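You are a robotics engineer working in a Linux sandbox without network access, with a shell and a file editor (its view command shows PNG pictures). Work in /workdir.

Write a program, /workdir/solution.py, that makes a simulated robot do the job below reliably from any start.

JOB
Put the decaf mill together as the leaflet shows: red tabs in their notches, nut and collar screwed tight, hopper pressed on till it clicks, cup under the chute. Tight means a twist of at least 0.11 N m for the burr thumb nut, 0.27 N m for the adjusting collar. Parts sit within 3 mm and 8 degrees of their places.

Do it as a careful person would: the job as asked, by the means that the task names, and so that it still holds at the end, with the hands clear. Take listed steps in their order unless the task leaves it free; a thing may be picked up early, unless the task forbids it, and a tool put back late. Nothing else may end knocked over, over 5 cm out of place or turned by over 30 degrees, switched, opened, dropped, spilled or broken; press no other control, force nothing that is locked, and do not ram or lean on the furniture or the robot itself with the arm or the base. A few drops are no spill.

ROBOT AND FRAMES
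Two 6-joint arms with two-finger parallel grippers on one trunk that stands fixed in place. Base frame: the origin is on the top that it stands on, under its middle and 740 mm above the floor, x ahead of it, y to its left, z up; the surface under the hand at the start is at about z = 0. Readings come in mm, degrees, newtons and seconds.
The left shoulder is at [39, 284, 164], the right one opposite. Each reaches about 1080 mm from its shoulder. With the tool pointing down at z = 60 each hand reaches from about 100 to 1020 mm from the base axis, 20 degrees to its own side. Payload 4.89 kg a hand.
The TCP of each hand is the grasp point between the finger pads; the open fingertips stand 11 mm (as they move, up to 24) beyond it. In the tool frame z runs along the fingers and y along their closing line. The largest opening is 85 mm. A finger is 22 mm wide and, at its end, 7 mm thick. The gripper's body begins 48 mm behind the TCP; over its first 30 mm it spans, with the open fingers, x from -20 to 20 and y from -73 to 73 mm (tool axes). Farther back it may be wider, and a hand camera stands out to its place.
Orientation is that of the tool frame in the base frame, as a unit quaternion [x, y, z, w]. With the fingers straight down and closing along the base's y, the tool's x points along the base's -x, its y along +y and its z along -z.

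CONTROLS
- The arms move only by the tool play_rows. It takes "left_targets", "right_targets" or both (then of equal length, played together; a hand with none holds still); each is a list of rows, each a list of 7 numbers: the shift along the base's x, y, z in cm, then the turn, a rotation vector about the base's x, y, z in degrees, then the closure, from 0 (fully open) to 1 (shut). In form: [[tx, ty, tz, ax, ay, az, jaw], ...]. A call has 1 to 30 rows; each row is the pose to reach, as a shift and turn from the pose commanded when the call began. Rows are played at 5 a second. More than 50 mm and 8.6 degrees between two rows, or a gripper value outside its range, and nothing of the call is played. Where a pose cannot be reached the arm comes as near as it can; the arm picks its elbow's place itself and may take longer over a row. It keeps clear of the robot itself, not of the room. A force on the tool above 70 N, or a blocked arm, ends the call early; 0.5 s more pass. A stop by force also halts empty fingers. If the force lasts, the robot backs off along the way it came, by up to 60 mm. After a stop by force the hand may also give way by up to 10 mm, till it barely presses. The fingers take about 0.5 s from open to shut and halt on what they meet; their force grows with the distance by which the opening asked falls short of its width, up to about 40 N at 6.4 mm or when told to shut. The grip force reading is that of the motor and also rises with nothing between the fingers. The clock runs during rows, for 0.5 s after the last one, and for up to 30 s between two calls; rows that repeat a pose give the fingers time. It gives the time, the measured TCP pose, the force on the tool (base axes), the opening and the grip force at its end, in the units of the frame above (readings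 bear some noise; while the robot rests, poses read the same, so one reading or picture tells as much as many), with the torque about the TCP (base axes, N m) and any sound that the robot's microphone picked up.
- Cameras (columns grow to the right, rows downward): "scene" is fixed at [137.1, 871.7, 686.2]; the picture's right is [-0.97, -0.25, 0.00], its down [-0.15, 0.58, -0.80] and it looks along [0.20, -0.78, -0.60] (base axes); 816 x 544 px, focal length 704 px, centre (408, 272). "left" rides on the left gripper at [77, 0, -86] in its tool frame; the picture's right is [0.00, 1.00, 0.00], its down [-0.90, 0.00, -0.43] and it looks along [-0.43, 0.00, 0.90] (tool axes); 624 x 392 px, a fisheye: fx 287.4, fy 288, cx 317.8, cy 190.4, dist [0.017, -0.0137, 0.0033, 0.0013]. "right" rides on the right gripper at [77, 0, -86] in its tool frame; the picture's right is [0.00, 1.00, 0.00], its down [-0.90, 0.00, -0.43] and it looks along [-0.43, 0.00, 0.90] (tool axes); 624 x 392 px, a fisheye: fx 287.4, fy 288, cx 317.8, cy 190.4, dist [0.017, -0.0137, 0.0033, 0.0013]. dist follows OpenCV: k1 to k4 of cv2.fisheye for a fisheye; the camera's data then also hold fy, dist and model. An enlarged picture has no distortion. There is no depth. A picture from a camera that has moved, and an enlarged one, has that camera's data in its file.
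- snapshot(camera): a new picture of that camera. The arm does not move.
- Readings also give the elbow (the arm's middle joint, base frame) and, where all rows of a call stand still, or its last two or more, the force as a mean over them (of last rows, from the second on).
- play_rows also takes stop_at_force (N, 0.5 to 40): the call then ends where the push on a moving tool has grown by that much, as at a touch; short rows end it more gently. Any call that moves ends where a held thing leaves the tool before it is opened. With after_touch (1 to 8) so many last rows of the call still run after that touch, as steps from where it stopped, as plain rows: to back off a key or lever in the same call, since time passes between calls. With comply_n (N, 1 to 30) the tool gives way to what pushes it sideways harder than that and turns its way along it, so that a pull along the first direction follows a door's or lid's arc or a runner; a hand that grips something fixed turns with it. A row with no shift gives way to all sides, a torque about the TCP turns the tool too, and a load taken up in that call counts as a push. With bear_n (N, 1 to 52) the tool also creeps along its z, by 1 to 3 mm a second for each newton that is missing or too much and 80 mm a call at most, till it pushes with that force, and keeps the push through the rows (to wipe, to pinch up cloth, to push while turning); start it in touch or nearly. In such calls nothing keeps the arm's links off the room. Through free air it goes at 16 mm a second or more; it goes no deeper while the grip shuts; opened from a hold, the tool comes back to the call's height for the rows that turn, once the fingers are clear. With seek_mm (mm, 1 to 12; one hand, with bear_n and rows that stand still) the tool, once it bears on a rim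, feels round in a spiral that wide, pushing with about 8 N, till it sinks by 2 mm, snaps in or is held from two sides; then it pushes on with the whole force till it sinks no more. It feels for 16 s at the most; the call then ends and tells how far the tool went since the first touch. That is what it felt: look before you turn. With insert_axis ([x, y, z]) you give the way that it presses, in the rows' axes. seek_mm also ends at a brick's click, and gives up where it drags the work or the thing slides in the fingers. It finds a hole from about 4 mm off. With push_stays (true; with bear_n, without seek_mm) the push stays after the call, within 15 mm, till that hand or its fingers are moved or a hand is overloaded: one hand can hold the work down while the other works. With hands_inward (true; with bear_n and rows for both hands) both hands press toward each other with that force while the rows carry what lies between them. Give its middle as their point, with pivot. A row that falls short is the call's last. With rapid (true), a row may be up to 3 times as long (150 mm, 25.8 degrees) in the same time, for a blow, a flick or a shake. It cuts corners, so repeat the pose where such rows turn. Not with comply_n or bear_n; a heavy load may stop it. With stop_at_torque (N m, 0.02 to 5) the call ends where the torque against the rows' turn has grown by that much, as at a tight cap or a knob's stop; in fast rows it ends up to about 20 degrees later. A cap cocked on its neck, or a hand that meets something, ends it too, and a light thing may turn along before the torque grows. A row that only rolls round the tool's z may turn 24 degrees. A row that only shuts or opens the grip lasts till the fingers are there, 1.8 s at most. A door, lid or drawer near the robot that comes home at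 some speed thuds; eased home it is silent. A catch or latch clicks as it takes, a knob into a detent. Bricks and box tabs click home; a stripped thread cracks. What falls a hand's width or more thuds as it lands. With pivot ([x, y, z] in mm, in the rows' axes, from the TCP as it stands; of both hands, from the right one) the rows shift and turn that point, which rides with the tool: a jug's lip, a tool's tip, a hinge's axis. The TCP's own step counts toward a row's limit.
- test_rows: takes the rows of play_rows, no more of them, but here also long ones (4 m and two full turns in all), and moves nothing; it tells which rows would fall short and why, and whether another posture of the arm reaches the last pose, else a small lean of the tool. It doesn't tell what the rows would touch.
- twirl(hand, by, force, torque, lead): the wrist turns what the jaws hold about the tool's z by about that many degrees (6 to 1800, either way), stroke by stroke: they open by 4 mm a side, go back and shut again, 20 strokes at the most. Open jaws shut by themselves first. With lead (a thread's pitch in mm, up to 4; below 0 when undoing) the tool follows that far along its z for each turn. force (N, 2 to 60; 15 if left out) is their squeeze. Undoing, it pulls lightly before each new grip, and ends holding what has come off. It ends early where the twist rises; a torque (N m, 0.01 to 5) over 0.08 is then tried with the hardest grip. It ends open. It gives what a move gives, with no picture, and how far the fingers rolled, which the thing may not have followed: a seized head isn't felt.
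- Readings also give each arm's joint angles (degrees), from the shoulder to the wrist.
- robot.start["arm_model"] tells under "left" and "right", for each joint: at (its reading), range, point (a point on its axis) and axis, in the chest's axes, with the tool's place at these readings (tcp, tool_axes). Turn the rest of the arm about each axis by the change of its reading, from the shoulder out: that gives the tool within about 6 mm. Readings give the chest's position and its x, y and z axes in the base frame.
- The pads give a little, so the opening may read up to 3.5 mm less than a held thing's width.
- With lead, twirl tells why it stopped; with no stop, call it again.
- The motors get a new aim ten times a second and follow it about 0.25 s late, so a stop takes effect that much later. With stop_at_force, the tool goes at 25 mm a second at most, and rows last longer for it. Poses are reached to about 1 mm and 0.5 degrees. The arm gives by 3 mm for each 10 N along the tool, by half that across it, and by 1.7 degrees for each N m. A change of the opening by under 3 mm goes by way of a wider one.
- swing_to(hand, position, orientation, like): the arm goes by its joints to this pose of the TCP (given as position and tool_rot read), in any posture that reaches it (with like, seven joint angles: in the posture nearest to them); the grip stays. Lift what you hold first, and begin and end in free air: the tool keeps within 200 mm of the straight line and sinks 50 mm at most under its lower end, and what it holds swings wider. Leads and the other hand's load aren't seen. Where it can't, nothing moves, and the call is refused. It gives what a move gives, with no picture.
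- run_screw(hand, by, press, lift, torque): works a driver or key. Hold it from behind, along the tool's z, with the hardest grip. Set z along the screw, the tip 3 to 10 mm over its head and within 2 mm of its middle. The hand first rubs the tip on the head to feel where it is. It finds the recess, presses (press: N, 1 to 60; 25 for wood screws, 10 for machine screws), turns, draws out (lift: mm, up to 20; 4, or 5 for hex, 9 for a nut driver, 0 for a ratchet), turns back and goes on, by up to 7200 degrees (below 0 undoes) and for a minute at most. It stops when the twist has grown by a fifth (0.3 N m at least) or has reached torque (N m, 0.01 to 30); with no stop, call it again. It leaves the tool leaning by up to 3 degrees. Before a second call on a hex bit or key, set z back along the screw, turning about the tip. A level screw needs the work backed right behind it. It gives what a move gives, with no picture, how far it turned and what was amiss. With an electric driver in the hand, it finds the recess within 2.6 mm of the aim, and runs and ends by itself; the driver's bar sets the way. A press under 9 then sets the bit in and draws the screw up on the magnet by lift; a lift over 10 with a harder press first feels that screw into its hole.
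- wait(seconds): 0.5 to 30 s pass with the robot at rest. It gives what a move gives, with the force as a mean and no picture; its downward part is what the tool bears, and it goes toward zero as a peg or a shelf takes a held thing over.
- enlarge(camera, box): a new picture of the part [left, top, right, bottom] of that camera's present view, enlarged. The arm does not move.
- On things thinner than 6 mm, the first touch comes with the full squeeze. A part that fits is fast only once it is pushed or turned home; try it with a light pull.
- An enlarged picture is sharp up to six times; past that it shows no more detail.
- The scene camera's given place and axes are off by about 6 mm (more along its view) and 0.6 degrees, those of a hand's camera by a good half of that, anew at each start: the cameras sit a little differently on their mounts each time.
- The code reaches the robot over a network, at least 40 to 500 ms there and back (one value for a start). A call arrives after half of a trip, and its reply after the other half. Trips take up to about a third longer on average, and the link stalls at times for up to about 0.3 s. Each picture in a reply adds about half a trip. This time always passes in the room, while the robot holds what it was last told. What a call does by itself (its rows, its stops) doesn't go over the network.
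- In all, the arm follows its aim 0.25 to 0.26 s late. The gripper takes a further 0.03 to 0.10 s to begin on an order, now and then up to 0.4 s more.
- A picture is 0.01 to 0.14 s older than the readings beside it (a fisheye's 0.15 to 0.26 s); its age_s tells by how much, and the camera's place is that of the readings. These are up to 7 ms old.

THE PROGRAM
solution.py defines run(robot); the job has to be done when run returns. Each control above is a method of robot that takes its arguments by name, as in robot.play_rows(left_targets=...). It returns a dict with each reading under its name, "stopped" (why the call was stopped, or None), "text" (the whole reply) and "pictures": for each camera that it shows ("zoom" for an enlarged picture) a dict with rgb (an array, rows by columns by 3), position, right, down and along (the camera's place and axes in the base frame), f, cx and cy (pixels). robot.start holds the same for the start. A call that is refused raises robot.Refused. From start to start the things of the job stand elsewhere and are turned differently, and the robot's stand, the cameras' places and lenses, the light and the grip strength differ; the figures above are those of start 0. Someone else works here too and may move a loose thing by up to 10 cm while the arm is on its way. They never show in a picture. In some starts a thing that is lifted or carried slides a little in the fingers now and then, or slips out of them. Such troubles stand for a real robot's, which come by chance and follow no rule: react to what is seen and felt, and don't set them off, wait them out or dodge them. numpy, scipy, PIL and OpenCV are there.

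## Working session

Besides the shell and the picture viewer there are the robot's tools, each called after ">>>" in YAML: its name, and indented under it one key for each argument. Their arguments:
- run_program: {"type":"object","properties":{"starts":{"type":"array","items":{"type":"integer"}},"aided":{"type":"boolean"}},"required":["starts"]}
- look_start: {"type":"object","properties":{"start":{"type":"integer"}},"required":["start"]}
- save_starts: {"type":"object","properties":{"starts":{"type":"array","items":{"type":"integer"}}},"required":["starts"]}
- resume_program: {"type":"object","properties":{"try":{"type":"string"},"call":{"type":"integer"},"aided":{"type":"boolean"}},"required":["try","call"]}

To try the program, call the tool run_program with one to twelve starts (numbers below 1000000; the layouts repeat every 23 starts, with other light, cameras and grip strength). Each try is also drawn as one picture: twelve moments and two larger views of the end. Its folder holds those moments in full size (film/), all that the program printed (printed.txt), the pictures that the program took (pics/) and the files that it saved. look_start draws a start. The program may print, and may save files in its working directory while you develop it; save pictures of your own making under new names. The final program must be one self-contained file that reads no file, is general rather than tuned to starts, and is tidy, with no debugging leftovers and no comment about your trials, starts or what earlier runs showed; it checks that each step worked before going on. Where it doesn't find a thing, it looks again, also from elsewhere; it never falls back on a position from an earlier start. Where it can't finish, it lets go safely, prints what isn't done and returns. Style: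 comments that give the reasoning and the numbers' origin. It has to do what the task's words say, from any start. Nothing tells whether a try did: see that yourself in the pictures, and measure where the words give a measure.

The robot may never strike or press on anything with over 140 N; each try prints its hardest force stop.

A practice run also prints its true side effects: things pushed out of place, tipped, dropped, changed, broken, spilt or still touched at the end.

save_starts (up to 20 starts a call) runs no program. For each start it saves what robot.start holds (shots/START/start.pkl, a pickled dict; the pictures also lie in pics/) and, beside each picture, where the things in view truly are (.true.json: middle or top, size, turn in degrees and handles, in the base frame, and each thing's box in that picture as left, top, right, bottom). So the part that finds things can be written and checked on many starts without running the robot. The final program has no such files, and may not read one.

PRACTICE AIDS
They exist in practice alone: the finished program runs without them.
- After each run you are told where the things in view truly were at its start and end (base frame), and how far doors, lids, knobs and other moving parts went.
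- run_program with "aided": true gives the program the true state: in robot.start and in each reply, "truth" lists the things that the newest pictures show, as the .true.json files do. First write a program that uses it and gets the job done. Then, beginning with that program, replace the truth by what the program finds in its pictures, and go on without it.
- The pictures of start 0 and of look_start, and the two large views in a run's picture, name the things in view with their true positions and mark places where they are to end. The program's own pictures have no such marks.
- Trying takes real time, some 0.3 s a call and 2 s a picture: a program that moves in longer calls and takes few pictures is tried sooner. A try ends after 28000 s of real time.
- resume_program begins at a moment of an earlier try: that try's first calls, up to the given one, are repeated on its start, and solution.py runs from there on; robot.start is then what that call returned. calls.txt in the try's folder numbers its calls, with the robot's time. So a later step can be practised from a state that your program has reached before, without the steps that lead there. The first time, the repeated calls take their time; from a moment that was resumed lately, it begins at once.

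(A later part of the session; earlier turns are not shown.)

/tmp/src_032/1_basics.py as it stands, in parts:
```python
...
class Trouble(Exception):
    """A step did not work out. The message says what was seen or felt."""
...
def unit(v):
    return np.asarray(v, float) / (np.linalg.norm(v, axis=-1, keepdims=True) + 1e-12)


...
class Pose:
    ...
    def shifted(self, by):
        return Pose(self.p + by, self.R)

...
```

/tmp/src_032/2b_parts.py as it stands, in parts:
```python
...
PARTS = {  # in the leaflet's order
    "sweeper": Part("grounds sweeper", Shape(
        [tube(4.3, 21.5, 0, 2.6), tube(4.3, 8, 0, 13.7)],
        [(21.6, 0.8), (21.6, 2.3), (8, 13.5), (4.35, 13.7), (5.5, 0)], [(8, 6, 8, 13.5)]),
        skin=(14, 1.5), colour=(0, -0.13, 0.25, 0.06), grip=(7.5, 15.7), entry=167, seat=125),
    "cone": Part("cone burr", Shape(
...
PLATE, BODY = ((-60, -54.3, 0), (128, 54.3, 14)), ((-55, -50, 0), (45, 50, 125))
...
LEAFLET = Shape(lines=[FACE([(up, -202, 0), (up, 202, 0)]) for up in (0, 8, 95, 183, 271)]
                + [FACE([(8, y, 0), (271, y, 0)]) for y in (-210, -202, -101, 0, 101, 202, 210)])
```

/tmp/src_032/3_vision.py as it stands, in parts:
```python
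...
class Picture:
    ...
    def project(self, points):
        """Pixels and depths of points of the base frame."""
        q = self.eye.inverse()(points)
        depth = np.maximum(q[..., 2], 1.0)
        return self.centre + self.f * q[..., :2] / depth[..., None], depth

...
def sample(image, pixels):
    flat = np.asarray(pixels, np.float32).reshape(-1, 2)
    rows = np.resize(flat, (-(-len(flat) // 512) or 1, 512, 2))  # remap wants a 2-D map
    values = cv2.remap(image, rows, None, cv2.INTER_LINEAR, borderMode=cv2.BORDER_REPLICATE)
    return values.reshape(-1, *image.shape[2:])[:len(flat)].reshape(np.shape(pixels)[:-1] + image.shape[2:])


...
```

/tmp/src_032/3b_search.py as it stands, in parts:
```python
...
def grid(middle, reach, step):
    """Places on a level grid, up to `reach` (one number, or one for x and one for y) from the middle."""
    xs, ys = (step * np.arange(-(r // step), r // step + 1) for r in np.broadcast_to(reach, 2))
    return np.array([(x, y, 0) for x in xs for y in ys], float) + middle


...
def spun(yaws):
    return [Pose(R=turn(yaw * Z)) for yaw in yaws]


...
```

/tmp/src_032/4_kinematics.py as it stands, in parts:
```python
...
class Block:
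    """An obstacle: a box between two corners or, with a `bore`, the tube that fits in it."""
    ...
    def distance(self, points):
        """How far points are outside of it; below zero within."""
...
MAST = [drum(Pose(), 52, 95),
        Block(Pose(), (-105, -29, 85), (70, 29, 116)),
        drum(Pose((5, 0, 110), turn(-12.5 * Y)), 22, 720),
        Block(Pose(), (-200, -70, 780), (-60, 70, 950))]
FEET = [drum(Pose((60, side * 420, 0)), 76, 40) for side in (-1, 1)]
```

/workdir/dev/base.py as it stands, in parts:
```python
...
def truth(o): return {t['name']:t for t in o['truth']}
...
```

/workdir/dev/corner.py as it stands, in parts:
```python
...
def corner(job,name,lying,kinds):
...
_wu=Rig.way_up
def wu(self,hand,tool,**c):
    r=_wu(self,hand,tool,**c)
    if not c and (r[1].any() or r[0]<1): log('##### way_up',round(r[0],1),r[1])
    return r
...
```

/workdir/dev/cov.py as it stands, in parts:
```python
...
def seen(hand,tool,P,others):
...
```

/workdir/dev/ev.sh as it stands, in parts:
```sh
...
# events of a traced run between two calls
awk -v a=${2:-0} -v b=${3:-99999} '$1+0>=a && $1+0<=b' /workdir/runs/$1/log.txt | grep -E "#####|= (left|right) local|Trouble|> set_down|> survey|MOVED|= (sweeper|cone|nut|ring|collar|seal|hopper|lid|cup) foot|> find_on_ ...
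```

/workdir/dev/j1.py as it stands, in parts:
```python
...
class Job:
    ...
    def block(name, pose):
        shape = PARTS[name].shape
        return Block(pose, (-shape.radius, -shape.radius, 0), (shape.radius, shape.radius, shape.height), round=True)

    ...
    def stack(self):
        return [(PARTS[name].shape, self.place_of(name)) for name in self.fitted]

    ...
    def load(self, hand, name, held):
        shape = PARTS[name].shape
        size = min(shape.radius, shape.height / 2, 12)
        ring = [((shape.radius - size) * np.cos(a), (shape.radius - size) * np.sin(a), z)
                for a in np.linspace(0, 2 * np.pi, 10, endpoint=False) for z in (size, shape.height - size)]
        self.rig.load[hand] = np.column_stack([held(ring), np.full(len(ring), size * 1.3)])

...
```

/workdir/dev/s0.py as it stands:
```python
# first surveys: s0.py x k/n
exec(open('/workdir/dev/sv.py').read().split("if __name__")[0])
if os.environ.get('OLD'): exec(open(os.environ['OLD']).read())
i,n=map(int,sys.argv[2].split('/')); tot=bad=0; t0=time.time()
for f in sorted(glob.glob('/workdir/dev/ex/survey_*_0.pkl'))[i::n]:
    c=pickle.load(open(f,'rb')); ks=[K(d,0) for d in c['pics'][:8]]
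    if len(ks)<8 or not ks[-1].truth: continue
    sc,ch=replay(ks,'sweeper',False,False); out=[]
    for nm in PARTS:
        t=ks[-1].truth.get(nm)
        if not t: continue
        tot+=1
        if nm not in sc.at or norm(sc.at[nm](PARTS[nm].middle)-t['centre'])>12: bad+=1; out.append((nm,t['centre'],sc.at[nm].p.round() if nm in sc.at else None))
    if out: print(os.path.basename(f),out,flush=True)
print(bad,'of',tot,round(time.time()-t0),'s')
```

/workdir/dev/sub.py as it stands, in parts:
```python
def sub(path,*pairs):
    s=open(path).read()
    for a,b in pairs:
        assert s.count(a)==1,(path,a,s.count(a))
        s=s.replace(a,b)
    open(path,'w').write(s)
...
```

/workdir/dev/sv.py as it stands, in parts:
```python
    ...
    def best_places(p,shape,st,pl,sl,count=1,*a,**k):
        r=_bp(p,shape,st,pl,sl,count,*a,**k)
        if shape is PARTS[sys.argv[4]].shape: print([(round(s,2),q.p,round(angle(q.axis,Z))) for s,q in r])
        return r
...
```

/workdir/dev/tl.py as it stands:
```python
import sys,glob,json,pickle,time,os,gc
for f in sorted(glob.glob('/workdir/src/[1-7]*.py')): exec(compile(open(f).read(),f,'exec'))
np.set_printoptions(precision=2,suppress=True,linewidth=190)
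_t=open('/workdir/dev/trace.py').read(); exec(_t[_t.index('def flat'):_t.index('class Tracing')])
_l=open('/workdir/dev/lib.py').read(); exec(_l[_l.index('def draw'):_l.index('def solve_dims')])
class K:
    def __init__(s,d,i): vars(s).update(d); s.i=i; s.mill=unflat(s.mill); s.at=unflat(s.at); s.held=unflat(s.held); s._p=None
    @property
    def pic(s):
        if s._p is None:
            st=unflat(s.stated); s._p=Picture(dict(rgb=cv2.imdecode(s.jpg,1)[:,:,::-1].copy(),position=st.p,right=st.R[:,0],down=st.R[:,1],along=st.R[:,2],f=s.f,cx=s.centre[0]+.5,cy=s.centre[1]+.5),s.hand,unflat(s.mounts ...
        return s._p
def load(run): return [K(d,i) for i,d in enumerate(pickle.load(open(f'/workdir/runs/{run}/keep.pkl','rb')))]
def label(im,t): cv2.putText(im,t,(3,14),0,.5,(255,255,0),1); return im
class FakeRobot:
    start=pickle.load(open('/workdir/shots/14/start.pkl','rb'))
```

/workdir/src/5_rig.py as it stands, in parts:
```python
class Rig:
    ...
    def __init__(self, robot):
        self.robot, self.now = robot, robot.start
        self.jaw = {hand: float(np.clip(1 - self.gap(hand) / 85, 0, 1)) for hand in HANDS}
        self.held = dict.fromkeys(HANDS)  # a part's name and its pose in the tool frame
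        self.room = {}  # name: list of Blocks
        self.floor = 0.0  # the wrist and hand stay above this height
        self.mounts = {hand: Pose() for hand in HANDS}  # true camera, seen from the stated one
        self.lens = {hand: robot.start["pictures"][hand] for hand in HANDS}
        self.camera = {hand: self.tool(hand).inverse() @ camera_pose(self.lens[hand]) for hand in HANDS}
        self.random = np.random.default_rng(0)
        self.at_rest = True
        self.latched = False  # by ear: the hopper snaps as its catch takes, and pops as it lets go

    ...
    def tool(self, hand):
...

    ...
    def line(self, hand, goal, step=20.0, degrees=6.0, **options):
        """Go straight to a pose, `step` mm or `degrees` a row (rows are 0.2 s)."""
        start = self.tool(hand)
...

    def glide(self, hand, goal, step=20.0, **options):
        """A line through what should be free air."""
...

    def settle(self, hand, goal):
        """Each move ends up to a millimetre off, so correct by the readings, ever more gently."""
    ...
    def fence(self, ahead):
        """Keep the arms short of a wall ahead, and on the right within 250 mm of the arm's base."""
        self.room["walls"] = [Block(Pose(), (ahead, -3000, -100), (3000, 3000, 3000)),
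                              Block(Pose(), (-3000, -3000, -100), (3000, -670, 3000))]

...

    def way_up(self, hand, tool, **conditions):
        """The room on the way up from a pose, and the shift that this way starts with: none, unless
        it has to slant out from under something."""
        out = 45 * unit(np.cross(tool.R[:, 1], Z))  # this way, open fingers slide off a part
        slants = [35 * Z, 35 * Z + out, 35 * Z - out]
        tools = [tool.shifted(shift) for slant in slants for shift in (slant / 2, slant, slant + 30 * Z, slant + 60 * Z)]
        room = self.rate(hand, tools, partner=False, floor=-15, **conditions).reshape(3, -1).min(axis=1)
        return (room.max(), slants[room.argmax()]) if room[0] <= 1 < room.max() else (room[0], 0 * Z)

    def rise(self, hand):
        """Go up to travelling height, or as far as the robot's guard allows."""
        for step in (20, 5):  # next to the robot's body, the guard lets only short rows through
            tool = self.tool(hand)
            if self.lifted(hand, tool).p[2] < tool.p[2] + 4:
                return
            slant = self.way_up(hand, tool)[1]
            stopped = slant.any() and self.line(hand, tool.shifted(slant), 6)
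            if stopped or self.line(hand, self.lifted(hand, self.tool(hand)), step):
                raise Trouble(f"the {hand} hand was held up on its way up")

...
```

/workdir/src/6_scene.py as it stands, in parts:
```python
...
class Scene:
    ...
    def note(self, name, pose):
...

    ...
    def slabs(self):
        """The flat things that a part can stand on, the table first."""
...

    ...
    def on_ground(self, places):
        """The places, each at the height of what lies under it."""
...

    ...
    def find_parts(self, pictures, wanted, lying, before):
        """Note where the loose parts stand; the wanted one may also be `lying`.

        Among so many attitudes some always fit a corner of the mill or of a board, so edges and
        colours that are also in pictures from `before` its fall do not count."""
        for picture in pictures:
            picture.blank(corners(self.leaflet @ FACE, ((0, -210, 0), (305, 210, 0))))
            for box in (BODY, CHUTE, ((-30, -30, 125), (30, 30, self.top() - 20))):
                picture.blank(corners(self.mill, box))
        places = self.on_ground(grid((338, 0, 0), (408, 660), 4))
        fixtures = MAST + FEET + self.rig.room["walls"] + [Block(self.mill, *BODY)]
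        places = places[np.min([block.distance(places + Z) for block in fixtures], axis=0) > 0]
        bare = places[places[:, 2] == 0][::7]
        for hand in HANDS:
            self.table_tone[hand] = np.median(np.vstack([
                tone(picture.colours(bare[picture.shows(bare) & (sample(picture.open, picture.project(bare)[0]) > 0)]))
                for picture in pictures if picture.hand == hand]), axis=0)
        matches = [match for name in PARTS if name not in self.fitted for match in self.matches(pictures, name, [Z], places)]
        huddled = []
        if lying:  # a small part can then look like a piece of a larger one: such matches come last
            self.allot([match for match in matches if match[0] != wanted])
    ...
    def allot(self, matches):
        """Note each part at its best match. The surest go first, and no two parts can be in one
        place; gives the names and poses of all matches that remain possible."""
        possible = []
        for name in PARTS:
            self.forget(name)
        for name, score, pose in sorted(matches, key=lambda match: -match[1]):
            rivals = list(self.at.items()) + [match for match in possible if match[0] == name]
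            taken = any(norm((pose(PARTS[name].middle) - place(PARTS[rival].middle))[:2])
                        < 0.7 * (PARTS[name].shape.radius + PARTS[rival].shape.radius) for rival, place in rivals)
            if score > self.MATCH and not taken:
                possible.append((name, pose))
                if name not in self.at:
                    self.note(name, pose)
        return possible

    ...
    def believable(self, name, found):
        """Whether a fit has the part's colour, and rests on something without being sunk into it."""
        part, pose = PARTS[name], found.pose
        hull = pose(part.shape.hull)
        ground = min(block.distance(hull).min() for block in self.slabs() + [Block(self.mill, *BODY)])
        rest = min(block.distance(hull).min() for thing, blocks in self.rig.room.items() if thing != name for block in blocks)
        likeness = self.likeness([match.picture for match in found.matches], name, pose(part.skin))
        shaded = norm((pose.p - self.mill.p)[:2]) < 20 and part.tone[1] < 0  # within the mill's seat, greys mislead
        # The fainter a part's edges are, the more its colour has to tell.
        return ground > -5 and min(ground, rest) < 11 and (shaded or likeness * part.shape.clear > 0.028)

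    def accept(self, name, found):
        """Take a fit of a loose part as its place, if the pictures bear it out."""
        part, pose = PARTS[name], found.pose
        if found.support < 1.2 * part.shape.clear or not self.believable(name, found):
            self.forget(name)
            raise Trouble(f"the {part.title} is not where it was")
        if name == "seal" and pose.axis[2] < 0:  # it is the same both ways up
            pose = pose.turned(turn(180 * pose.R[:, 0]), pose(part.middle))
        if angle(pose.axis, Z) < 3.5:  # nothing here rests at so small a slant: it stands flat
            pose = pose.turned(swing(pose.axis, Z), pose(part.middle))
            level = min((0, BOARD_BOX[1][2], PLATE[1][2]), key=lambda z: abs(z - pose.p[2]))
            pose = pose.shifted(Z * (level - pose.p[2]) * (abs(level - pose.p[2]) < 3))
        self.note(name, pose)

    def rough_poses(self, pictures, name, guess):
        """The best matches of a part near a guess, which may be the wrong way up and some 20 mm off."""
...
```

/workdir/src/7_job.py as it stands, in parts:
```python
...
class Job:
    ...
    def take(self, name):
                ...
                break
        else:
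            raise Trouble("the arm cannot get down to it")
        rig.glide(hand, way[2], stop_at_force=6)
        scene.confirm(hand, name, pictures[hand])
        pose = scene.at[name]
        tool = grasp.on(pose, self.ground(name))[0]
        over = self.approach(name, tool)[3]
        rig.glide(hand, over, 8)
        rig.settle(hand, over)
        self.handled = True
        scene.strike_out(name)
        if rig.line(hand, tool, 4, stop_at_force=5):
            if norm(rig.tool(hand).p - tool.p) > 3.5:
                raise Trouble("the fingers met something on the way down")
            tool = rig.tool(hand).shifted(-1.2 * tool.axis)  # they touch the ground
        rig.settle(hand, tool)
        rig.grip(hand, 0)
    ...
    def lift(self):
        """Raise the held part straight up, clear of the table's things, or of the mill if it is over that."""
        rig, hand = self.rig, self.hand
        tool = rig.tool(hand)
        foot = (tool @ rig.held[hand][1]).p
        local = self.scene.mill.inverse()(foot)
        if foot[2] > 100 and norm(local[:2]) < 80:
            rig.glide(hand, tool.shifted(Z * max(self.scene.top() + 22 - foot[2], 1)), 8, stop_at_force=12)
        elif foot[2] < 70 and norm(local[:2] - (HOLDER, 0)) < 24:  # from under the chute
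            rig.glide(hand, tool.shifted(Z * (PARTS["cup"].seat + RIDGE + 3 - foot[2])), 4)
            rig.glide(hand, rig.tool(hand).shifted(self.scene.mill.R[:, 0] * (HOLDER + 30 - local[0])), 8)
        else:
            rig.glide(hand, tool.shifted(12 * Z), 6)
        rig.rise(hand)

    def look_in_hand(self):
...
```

```bash
cd /workdir; f(){ awk -v a=$2 '$1+0>=a' runs/035_start$1/log.txt | grep -E "#####|= (left|right) local|Trouble|> set_down|reach, appr|= (sweeper|cone|nut|cup) foot|chances|> take" | sed -E 's/ +/ /g; s/array//g; s/\[[0-9.]+s\]//; s/##### //; s/= mill.*chances/chances/; s/sup( [0-9.]+)* ([0-9.]+)/sup \2/; s/ F \[.*as the arm can//' | awk '{k=$0; sub(/^ *[0-9]+ [0-9.]+ /,"",k); if(k!=p) print; p=k}' | cut -c1-190 | head -$3; }; echo == 7; f 7 60 42; echo == 4; f 4 $(grep "INTO nut" runs/035_start4/log.txt | awk '{print $1}') 14;  echo == 13; f 13 $(grep "INTO cone" runs/035_start13/log.txt | awk '{print $1}') 10; echo == 20; f 20 $(grep "CORNER cup wall" runs/035_start20/log.txt | awk '{print $1}') 8
```

```text
== 7
 60 87.6 chances [([268., 100., 8.]), ([534.4, 148.4, 10.7])]
 67 109.1 = sweeper foot [268. 99.8 8. ] tilt 0.0 err [-0. -0.2 -0.1] truetilt 0 age 0 sup 0.60 
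 67 109.1 = left local [16.1 -4.3 30.1] lean 56 merit -12.2 
 67 109.1 PLACE sweeper foot [148.3 377.2 0. ]
 67 109.1 lies sweeper ([268.0, 100.0, 15.0], 0) seen tilt 0
 67 109.1 > take sweeper
 67 109.1 = left local [-11.8 -11.8 30.1] lean 56 merit 1.5 
 73 120.7 = sweeper foot [268.2 100.1 8. ] tilt 0.0 err [ 0.2 0.1 -0.1] truetilt 0 age 0 sup 0.59 
 73 120.7 = left local [-11.8 -11.8 30.1] lean 56 merit 6.5 
 79 132.2 = sweeper foot [268.2 100.2 8. ] tilt 0.0 err [ 0.2 0.2 -0.1] truetilt 0 age 0 sup 0.66 
 112 181.5 chances [([619.9, 200.9, 20.2]), ([150.6, 373. , 3.7]), ([645.9, 218.9, 20.2]), ([704.8, 260.2, 20.2]), ([524.6, 155. , 11.7])]
 118 216.1 !! Trouble the grounds sweeper is not where it was
 124 227.3 = sweeper foot [148.7 376.9 0. ] tilt 0.0 err [-0.3 -0.1 -0.2] truetilt 0 age 0 sup 0.57 
 124 227.3 lies sweeper ([149.0, 377.0, 7.0], 0) seen tilt 0
 124 227.3 > take sweeper
 124 227.3 = left local [16.1 -4.3 30.1] lean 56 merit -12.2 
 130 236.8 = sweeper foot [148.7 376.9 0. ] tilt 0.0 err [-0.3 -0.1 -0.2] truetilt 0 age 0 sup 0.52 
 130 236.8 = left local [16.1 -4.3 30.1] lean 56 merit -7.2 
 137 251.7 = sweeper foot [148.6 376.9 0. ] tilt 0.0 err [-0.4 -0.1 -0.2] truetilt 0 age 0 sup 0.61 
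 142 258.2 . play_ l 3 p [163.6 372.5 33.4]: row 2 (row 2: the arm would meet the robot's body; short by 5.0 mm and 0.0 degrees)
 142 258.2 !! Trouble the left hand was held up on its way (out of reach)
 144 260.8 . play_ l 2 p [163.7 372.5 33.3]: row 1 (row 1: the arm would meet the robot's body; short by 6.0 mm and 0.0 degrees)
 144 260.8 !! Trouble the left hand was held up on its way (out of reach)
 146 263.5 . play_ l 2 p [163.7 372.5 33.3]: row 1 (row 1: the arm would meet the robot's body; short by 6.0 mm and 0.0 degrees)
 146 263.5 !! Trouble the left hand was held up on its way (out of reach)
 168 288.4 chances [([629.9, 204.9, 28.2]), ([549.9, 150.9, 20.2]), ([150.6, 375. , 3.7]), ([654.8, 224.2, 20.2]), ([684.8, 246.2, 20.2])]
 177 325.2 !! Trouble the grounds sweeper is not where it was
 189 348.7 = sweeper foot [148.2 376.5 0. ] tilt 0.0 err [ 0.2 -0.5 -0.2] truetilt 0 age 0 sup 0.55 
 189 348.7 lies sweeper ([148.0, 377.0, 7.0], 0) seen tilt 0
 189 348.7 > take sweeper
 189 348.7 = left local [11.3 -3. 32.8] lean 42 merit -9.5 
 195 359.7 = sweeper foot [148.3 376.6 0. ] tilt 0.0 err [ 0.3 -0.4 -0.2] truetilt 0 age 0 sup 0.52 
 195 359.7 = left local [11.3 -3. 32.8] lean 42 merit -4.5 
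 201 371.4 = sweeper foot [148.2 376.8 0. ] tilt 0.0 err [ 0.2 -0.2 -0.2] truetilt 0 age 0 sup 0.69 
 202 373.2 . play_ l 3 p [168.3 370.7 44.1]: row 3 (row 3: the arm would meet the robot's body; short by 4.0 mm and 0.0 degrees)
 208 378.8 . play_ l 4 {'stop_at_force': 5} p [168.9 370.7 42.8]: row 1 (row 1: the arm would meet the robot's body; short by 4.0 mm and 0.0 degrees)
 209 379.7 . play_ l 4 p [168.9 370.7 42.8]: row 1 (row 1: the arm would meet the robot's body; short by 3.0 mm and 0.0 degrees)
 209 379.7 !! Trouble the left hand was held up on its way (out of reach)
 230 405.4 chances [([623.9, 202.9, 20.2]), ([150.6, 375. , 3.7]), ([663.9, 230.9, 20.2]), ([708.8, 262.2, 20.2]), ([524.6, 155. , 11.7])]
 236 437.3 = sweeper foot [148.3 376.5 0. ] tilt 0.0 err [ 0.3 -0.5 -0.1] truetilt 0 age 0 sup 0.58 
 243 454.5 !! Trouble the grounds sweeper is not where it was
 249 465.9 = sweeper foot [148.3 376.5 0. ] tilt 0.0 err [ 0.3 -0.5 -0.2] truetilt 0 age 0 sup 0.57 
== 4
 279 500.6 INTO nut collar [264.5 158. 25.6]
 304 537.7 chances [([264., 158., 8.]), ([518.2, 164.6, 8.8]), ([72.8, 22.7, 8.8]), ([540.2, 178.6, 16.8]), ([624.2, 250.6, 8.8]), ([265.3, 158. , 9.6])]
 310 570.9 = nut foot [264.8 158.9 8. ] tilt 0.0 err [-0.2 -0.1 0.3] truetilt 0 age 0 sup 0.36 
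 310 570.9 lies nut ([265.0, 159.0, 15.0], 0) seen tilt 0
 310 570.9 > take nut
 310 570.9 = left local [ 0. 0. 27.5] lean 0 merit 1.8 
 316 581.3 = nut foot [264.8 159. 8. ] tilt 0.0 err [-0.2 0. 0.3] truetilt 0 age 0 sup 0.37 
 316 581.3 = left local [ 0. 0. 27.5] lean 0 merit 6.8 
 322 590.7 = nut foot [264.8 159.1 8. ] tilt 0.0 err [-0.2 0.1 0.3] truetilt 0 age 0 sup 0.69 
 325 594.0 !! Trouble the fingers met something on the way down
 346 615.3 chances [([264., 158., 8.]), ([540.2, 178.6, 16.8]), ([510.2, 158.6, 8.8]), ([630.2, 254.6, 8.8]), ([72.8, 22.7, 8.8]), ([264., 158., 8.])]
 352 649.0 = nut foot [264.9 159.1 8. ] tilt 0.0 err [-0.1 0.1 0.3] truetilt 0 age 0 sup 0.47 
 352 649.0 lies nut ([265.0, 159.0, 15.0], 0) seen tilt 0
 352 649.0 > take nut
== 13
 319 566.8 INTO cone ring [333.4 322.7 35.6]
 342 598.2 chances [([ 98.1, -345.8, 22.1]), ([ 453.6, -168. , 2.6]), ([160.3, 158.2, 23.1])]
 348 632.7 = cone foot [ 104. -366.8 21.2] tilt 130.4 err [-225.3 -684.8 6.3] truetilt 0 age 0 sup 0.19 
 348 632.7 lies cone ([334.0, 323.0, 9.0], 0) seen tilt 130
 348 632.7 > take cone
 348 632.7 !! Trouble no hand can get at it
 366 655.6 chances [([ 98.1, -343.8, 22.1]), ([450., 80., 0.]), ([160.3, 158.2, 23.1])]
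 372 690.5 = cone foot [ 108.8 -367. 24.6] tilt 131.2 err [-220.6 -685.1 9.6] truetilt 0 age 0 sup 0.22 
 372 690.5 lies cone ([334.0, 323.0, 9.0], 0) seen tilt 131
 372 690.5 > take cone
== 20
 317 600.9 CORNER cup wall [ 728. -152.9 0. ] [-100. -0. -0.] lying 1
 348 664.3 chances [([ 726.7, -161.3, 21.5]), ([748.6, 20.5, 52.2])]
 354 701.9 = cup foot [ 701.3 -132.6 26.7] tilt 90.2 err [-0.4 -0.2 -0.4] truetilt 90 age 0 sup 0.43 
 354 701.9 lies cup ([714.0, -157.0, 27.0], 90) seen tilt 90
 354 701.9 > take cup
 354 701.9 !! Trouble no hand can get at it
 372 720.3 chances [([ 700.1, -167.1, 9.2]), ([748.6, 20.5, 52.2])]
 378 757.9 = cup foot [ 701.2 -132.6 26.9] tilt 90.1 err [-0.6 -0.2 -0.1] truetilt 90 age 0 sup 0.42 
```

```bash
cd /workdir; cat > /tmp/q.py <<'P'
exec(open('/workdir/dev/sv.py').read().split("if __name__")[0])
ims=[]
fs=sorted(glob.glob('/workdir/dev/ex/survey_0[23]*_0.pkl')); seen=set()
for f in fs:
    s=int(f.split('start')[1].split('_')[0])%23
    if s in seen: continue
    c=pickle.load(open(f,'rb')); ks=[K(d,0) for d in c['pics'][:8]]
    if len(ks)<8 or 'leaflet' not in ks[-1].truth: continue
    seen.add(s); t=ks[-1].truth['leaflet']; p=ks[3].pic
    sc,pose=best_places([k.pic for k in ks], LEAFLET, spun(range(-12, 13, 3)), grid((480, 100, 0), (220, 400), 8), 5)[0]
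    x,y=np.meshgrid(t['centre'][0]+170-np.arange(400)/4,-40-np.arange(64)/1.,indexing='ij'); P=np.stack([x,y,0*x],-1)
    im=np.ascontiguousarray(sample(p.rgb,p.project(P)[0])[...,::-1]); r=int((t['centre'][0]+170-pose.p[0]-205)*4); cv2.line(im,(0,r),(20,r),(0,0,255),1)
    for d in (100,110,120,130,140,150): cv2.line(im,(56,(170-d)*4),(63,(170-d)*4),(255,0,0),1)
    ims.append(label(im,str(s))); print(s,t['centre'][0],t['yaw'],t['size'],round(t['centre'][0]-pose.p[0]),end=' | ')
cv2.imwrite('/workdir/view/a.jpg',np.hstack(ims))
P
python3 /tmp/q.py
```

```text
11 600.0 -88.0 [420.0, 193.0, 265.0] 96 | 13 614.0 -91.0 [420.0, 193.0, 265.0] 102 | 2 598.0 -94.0 [420.0, 193.0, 265.0] 102 | 7 612.0 -90.0 [420.0, 193.0, 265.0] 92 | 6 510.0 -89.0 [420.0, 193.0, 265.0] 102 | 8 510.0 -88.0 [420.0, 193.0, 265.0] 94 | 9 602.0 -90.0 [420.0, 193.0, 265.0] 98 | 10 612.0 -92.0 [420.0, 193.0, 265.0] 100 | 12 518.0 -90.0 [420.0, 193.0, 265.0] 94 | 15 551.0 -91.0 [420.0, 193.0, 265.0] 103 | 16 603.0 -91.0 [420.0, 193.0, 265.0] 99 | 17 512.0 -88.0 [420.0, 193.0, 265.0] 96 | 18 589.0 -88.0 [420.0, 193.0, 265.0] 101 | 19 507.0 -93.0 [420.0, 193.0, 265.0] 99 | 21 583.0 -89.0 [420.0, 193.0, 265.0] 103 | 0 612.0 -91.0 [420.0, 193.0, 265.0] 100 | 3 594.0 -87.0 [420.0, 193.0, 265.0] 106 | 4 594.0 -90.0 [420.0, 193.0, 265.0] 98 | 5 604.0 -90.0 [420.0, 193.0, 265.0] 100 | 14 601.0 -90.0 [420.0, 193.0, 265.0] 97 | 20 621.0 -90.0 [420.0, 193.0, 265.0] 93 | 22 596.0 -93.0 [420.0, 193.0, 265.0] 100 | 1 603.0 -87.0 [420.0, 193.0, 265.0] 99 | 
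```

View /workdir/view/a.jpg

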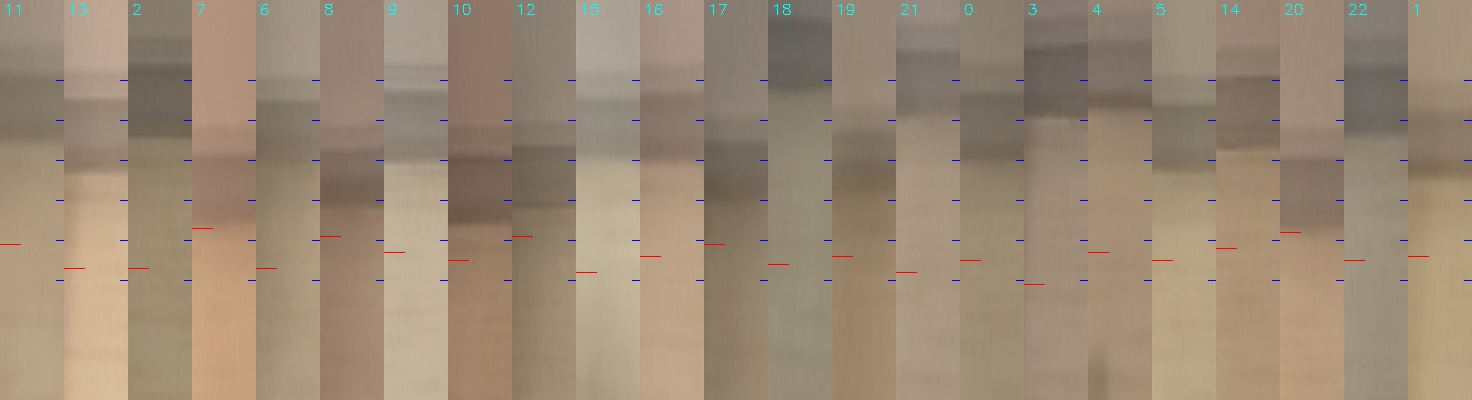

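```bash
cd /workdir; python3 - <<'P'
exec(open('/workdir/dev/sub.py').read())
sub('src/6_scene.py',
('''        places = self.on_ground(grid((338, 0, 0), (408, 660), 4))
        fixtures = MAST + FEET + self.rig.room["walls"] + [Block(self.mill, *BODY)]
        places = places[np.min([block.distance(places + Z) for block in fixtures], axis=0) > 0]
''','''        places = self.on_ground(grid((358, 0, 0), (428, 660), 4))
        places = places[places[:, 0] < self.leaflet.p[0] + 245]  # the table ends 10 to 50 behind the easel
        fixtures = MAST + FEET + self.rig.room["leaflet"] + [Block(self.mill, *BODY)]
        places = places[np.min([block.distance(places + Z) for block in fixtures], axis=0) > 0]
'''),
('''        """Note each part at its best match. The surest go first, and no two parts can be in one
        place; gives the names and poses of all matches that remain possible."""''','''        """Note each part at its best match. The surest go first, and no two parts can be in one place,
        but for a small one within a large one. Gives the names and poses of all that remain possible."""'''),
('''                        < 0.7 * (PARTS[name].shape.radius + PARTS[rival].shape.radius) for rival, place in rivals)
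''','''                        < 0.7 * (PARTS[name].shape.radius + PARTS[rival].shape.radius)
                        for rival, place in rivals if PARTS[rival].shape.radius > 0.6 * PARTS[name].shape.radius)
'''),
('''        ground = min(block.distance(hull).min() for block in self.slabs() + [Block(self.mill, *BODY)])
''','''        ground = min(block.distance(hull).min() for block in self.slabs() + [Block(self.mill, *BODY)])
        if ground < -5 or min(block.distance(pose(part.middle)) for block in MAST + FEET) < 3:
            return False
'''),('return ground > -5 and min(ground, rest)','return min(ground, rest)'),
('''            pose = pose.shifted(Z * (level - pose.p[2]) * (abs(level - pose.p[2]) < 3))
        self.note(name, pose)
''','''            pose = pose.shifted(Z * (level - pose.p[2]) * (abs(level - pose.p[2]) < 3))
        self.note(name, pose)
        self.rig.fence(max(self.rig.wall, pose(part.shape.hull)[:, 0].max()))  # the wall can only be behind it
'''))
sub('src/5_rig.py',('''        self.room["walls"] = [''','''        self.wall = ahead
        self.room["walls"] = ['''),('''        self.floor = 0.0  # the wrist and hand stay above this height
''','''        self.floor, self.wall = 0.0, np.inf  # the wrist and hand stay above this height, and short of this x
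'''),
('''    def way_up(self, hand, tool, **conditions):
        """The room on the way up from a pose, and the shift that this way starts with: none, unless
        it has to slant out from under something."""''','''    def way_up(self, hand, tool, enough=1, **conditions):
        """The room on the way up from a pose, and the shift that this way starts with: none if there
        is `enough` room straight up, else one that slants away from what is there."""'''),
('if room[0] <= 1 < room.max() else','if room[0] <= enough and room.max() > 1 else'),
('''        for step in (20, 5):  # next to the robot's body, the guard lets only short rows through''','''        # Next to the robot's body the guard may balk; short rows that lead away from it then pass.
        for step, enough in ((20, 1), (5, 40)):'''),('self.way_up(hand, tool)[1]','self.way_up(hand, tool, enough)[1]'))
sub('src/7_job.py',('''        else:
            rig.glide(hand, tool.shifted(12 * Z), 6)
''','''        elif rig.line(hand, tool.shifted(12 * unit(Z - tool.axis)), 6):  # a leaning hand also draws back
            raise Trouble("it does not come up")
'''),('"""Raise the held part straight up, clear','"""Raise the held part clear'),
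('''        rig.glide(hand, over, 8)
        rig.settle(hand, over)''','''        rig.glide(hand, over, 6)
        rig.settle(hand, over)'''))
sub('dev/corner.py',('def wu(self,hand,tool,**c):\n    r=_wu(self,hand,tool,**c)','def wu(self,hand,tool,*a,**c):\n    r=_wu(self,hand,tool,*a,**c)'))
P
grep -n "def lift" -A16 src/7_job.py; python3 dev/mkex.py '035_start4'; ls dev/ex | grep survey_035 | head -20; STAND=1 ONLY="035_start4_286 035_start4_285 035_start4_287 035_start4_284 035_start4_283" dev/par.sh dev/sx.py 'survey_035*' nut; sed -i 's/    if out: print/    out=[o for o in out if o[2] is None or norm((o[2]-o[1])[:2])>16]\n    if out: print/' dev/s0.py; dev/par.sh dev/s0.py x
```

```text
287:    def lift(self):
288-        """Raise the held part clear of the table's things, or of the mill if it is over that."""
289-        rig, hand = self.rig, self.hand
290-        tool = rig.tool(hand)
291-        foot = (tool @ rig.held[hand][1]).p
292-        local = self.scene.mill.inverse()(foot)
293-        if foot[2] > 100 and norm(local[:2]) < 80:
294-            rig.glide(hand, tool.shifted(Z * max(self.scene.top() + 22 - foot[2], 1)), 8, stop_at_force=12)
295-        elif foot[2] < 70 and norm(local[:2] - (HOLDER, 0)) < 24:  # from under the chute
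296-            rig.glide(hand, tool.shifted(Z * (PARTS["cup"].seat + RIDGE + 3 - foot[2])), 4)
297-            rig.glide(hand, rig.tool(hand).shifted(self.scene.mill.R[:, 0] * (HOLDER + 30 - local[0])), 8)
298-        elif rig.line(hand, tool.shifted(12 * unit(Z - tool.axis)), 6):  # a leaning hand also draws back
299-            raise Trouble("it does not come up")
300-        rig.rise(hand)
301-
302-    def look_in_hand(self):
303-        """See how the part sits in the fingers: as it was gripped, unless another pose, slid or
survey_035_start4_0.pkl
survey_035_start4_1027.pkl
survey_035_start4_1080.pkl
survey_035_start4_190.pkl
survey_035_start4_286.pkl
survey_035_start4_329.pkl
survey_035_start4_372.pkl
survey_035_start4_446.pkl
survey_035_start4_499.pkl
survey_035_start4_574.pkl
survey_035_start4_615.pkl
survey_035_start4_659.pkl
survey_035_start4_737.pkl
survey_035_start4_784.pkl
survey_035_start4_866.pkl
survey_035_start4_907.pkl
survey_035_start4_94.pkl
survey_035_start4_950.pkl
035_start4_286 nut [265.0, 159.0, 15.0] 0 rank 0 of 4 tilt 0 err [-1. -1.  0.] good 1.14 bad 0.52 26s 264,158/0 443,-64/80 54,-528/90
{0: 1}
{}
survey_031_start99_0.pkl [('cone', [142.0, 222.0, 9.0], array([256.,  46.,   6.]))]
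4 of 207 208 s
survey_028_start7_0.pkl [('cone', [142.0, 222.0, 9.0], array([262.,  46.,   6.]))]
survey_034_start7_0.pkl [('cone', [142.0, 222.0, 9.0], array([262.,  46.,   6.]))]
10 of 207 207 s
```

```bash
cd /workdir && cat dev/build.sh && dev/build.sh && wc -l solution.py && python3 -c "import ast;ast.parse(open('solution.py').read())" && awk 'length>110' solution.py | wc -l && grep -n -i -E "trace|corner|debug|truth|open\(|pickle|start [0-9]|trial|earlier run" solution.py | head -30
```

```text
#!/bin/bash
cd /workdir; python3 - "$@" <<'P'
import glob,sys
fs=sorted(glob.glob('src/[0-7]*.py'))+sys.argv[1:]; t=[open(f).read().strip('\n') for f in fs]
open('solution.py','w').write(t[0]+'\n\n'+'\n\n\n'.join(t[1:]).replace('\n\n\n\n','\n\n\n')+'\n')
P
python3 -m py_compile solution.py
2111 solution.py
90
125:    sections: outlines of (radius, z) corners, which hide what lies behind them
128:    lines:    straight edges, as two points;  boxes: (low corner, high corner), which hide too"""
135:        self.corners = np.array([c for s in self.sections for c in s] + self.rims or [(0, 0)], float)
136:        self.radius, self.height = self.corners.max(axis=0)
137:        self.hull = np.vstack([circle(radius, z, 24) for radius, z in self.corners])
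196:        radii, heights = self.corners.T
400:    """Which points have one of the boxes (low corner, high corner) between them and the eye."""
726:    """An obstacle: a box between two corners or, with a `bore`, the tube that fits in it."""
1100:def corners(pose, box):
1184:        ball = unit(corners(Pose(), ((-1, -1, -1), (1, 1, 1))).tolist() + [*np.eye(3), *-np.eye(3)])
1191:                    picture.blank(corners(block.local.inverse(), block.half * [[-0.8, -0.8, -1], [0.8, 0.8, 1]]))
1193:                    picture.blank(corners(picture.tool, box))
1287:        Among so many attitudes some always fit a corner of the mill or of a board, so edges and
1290:            picture.blank(corners(self.leaflet @ FACE, ((0, -210, 0), (305, 210, 0))))
1292:                picture.blank(corners(self.mill, box))
```

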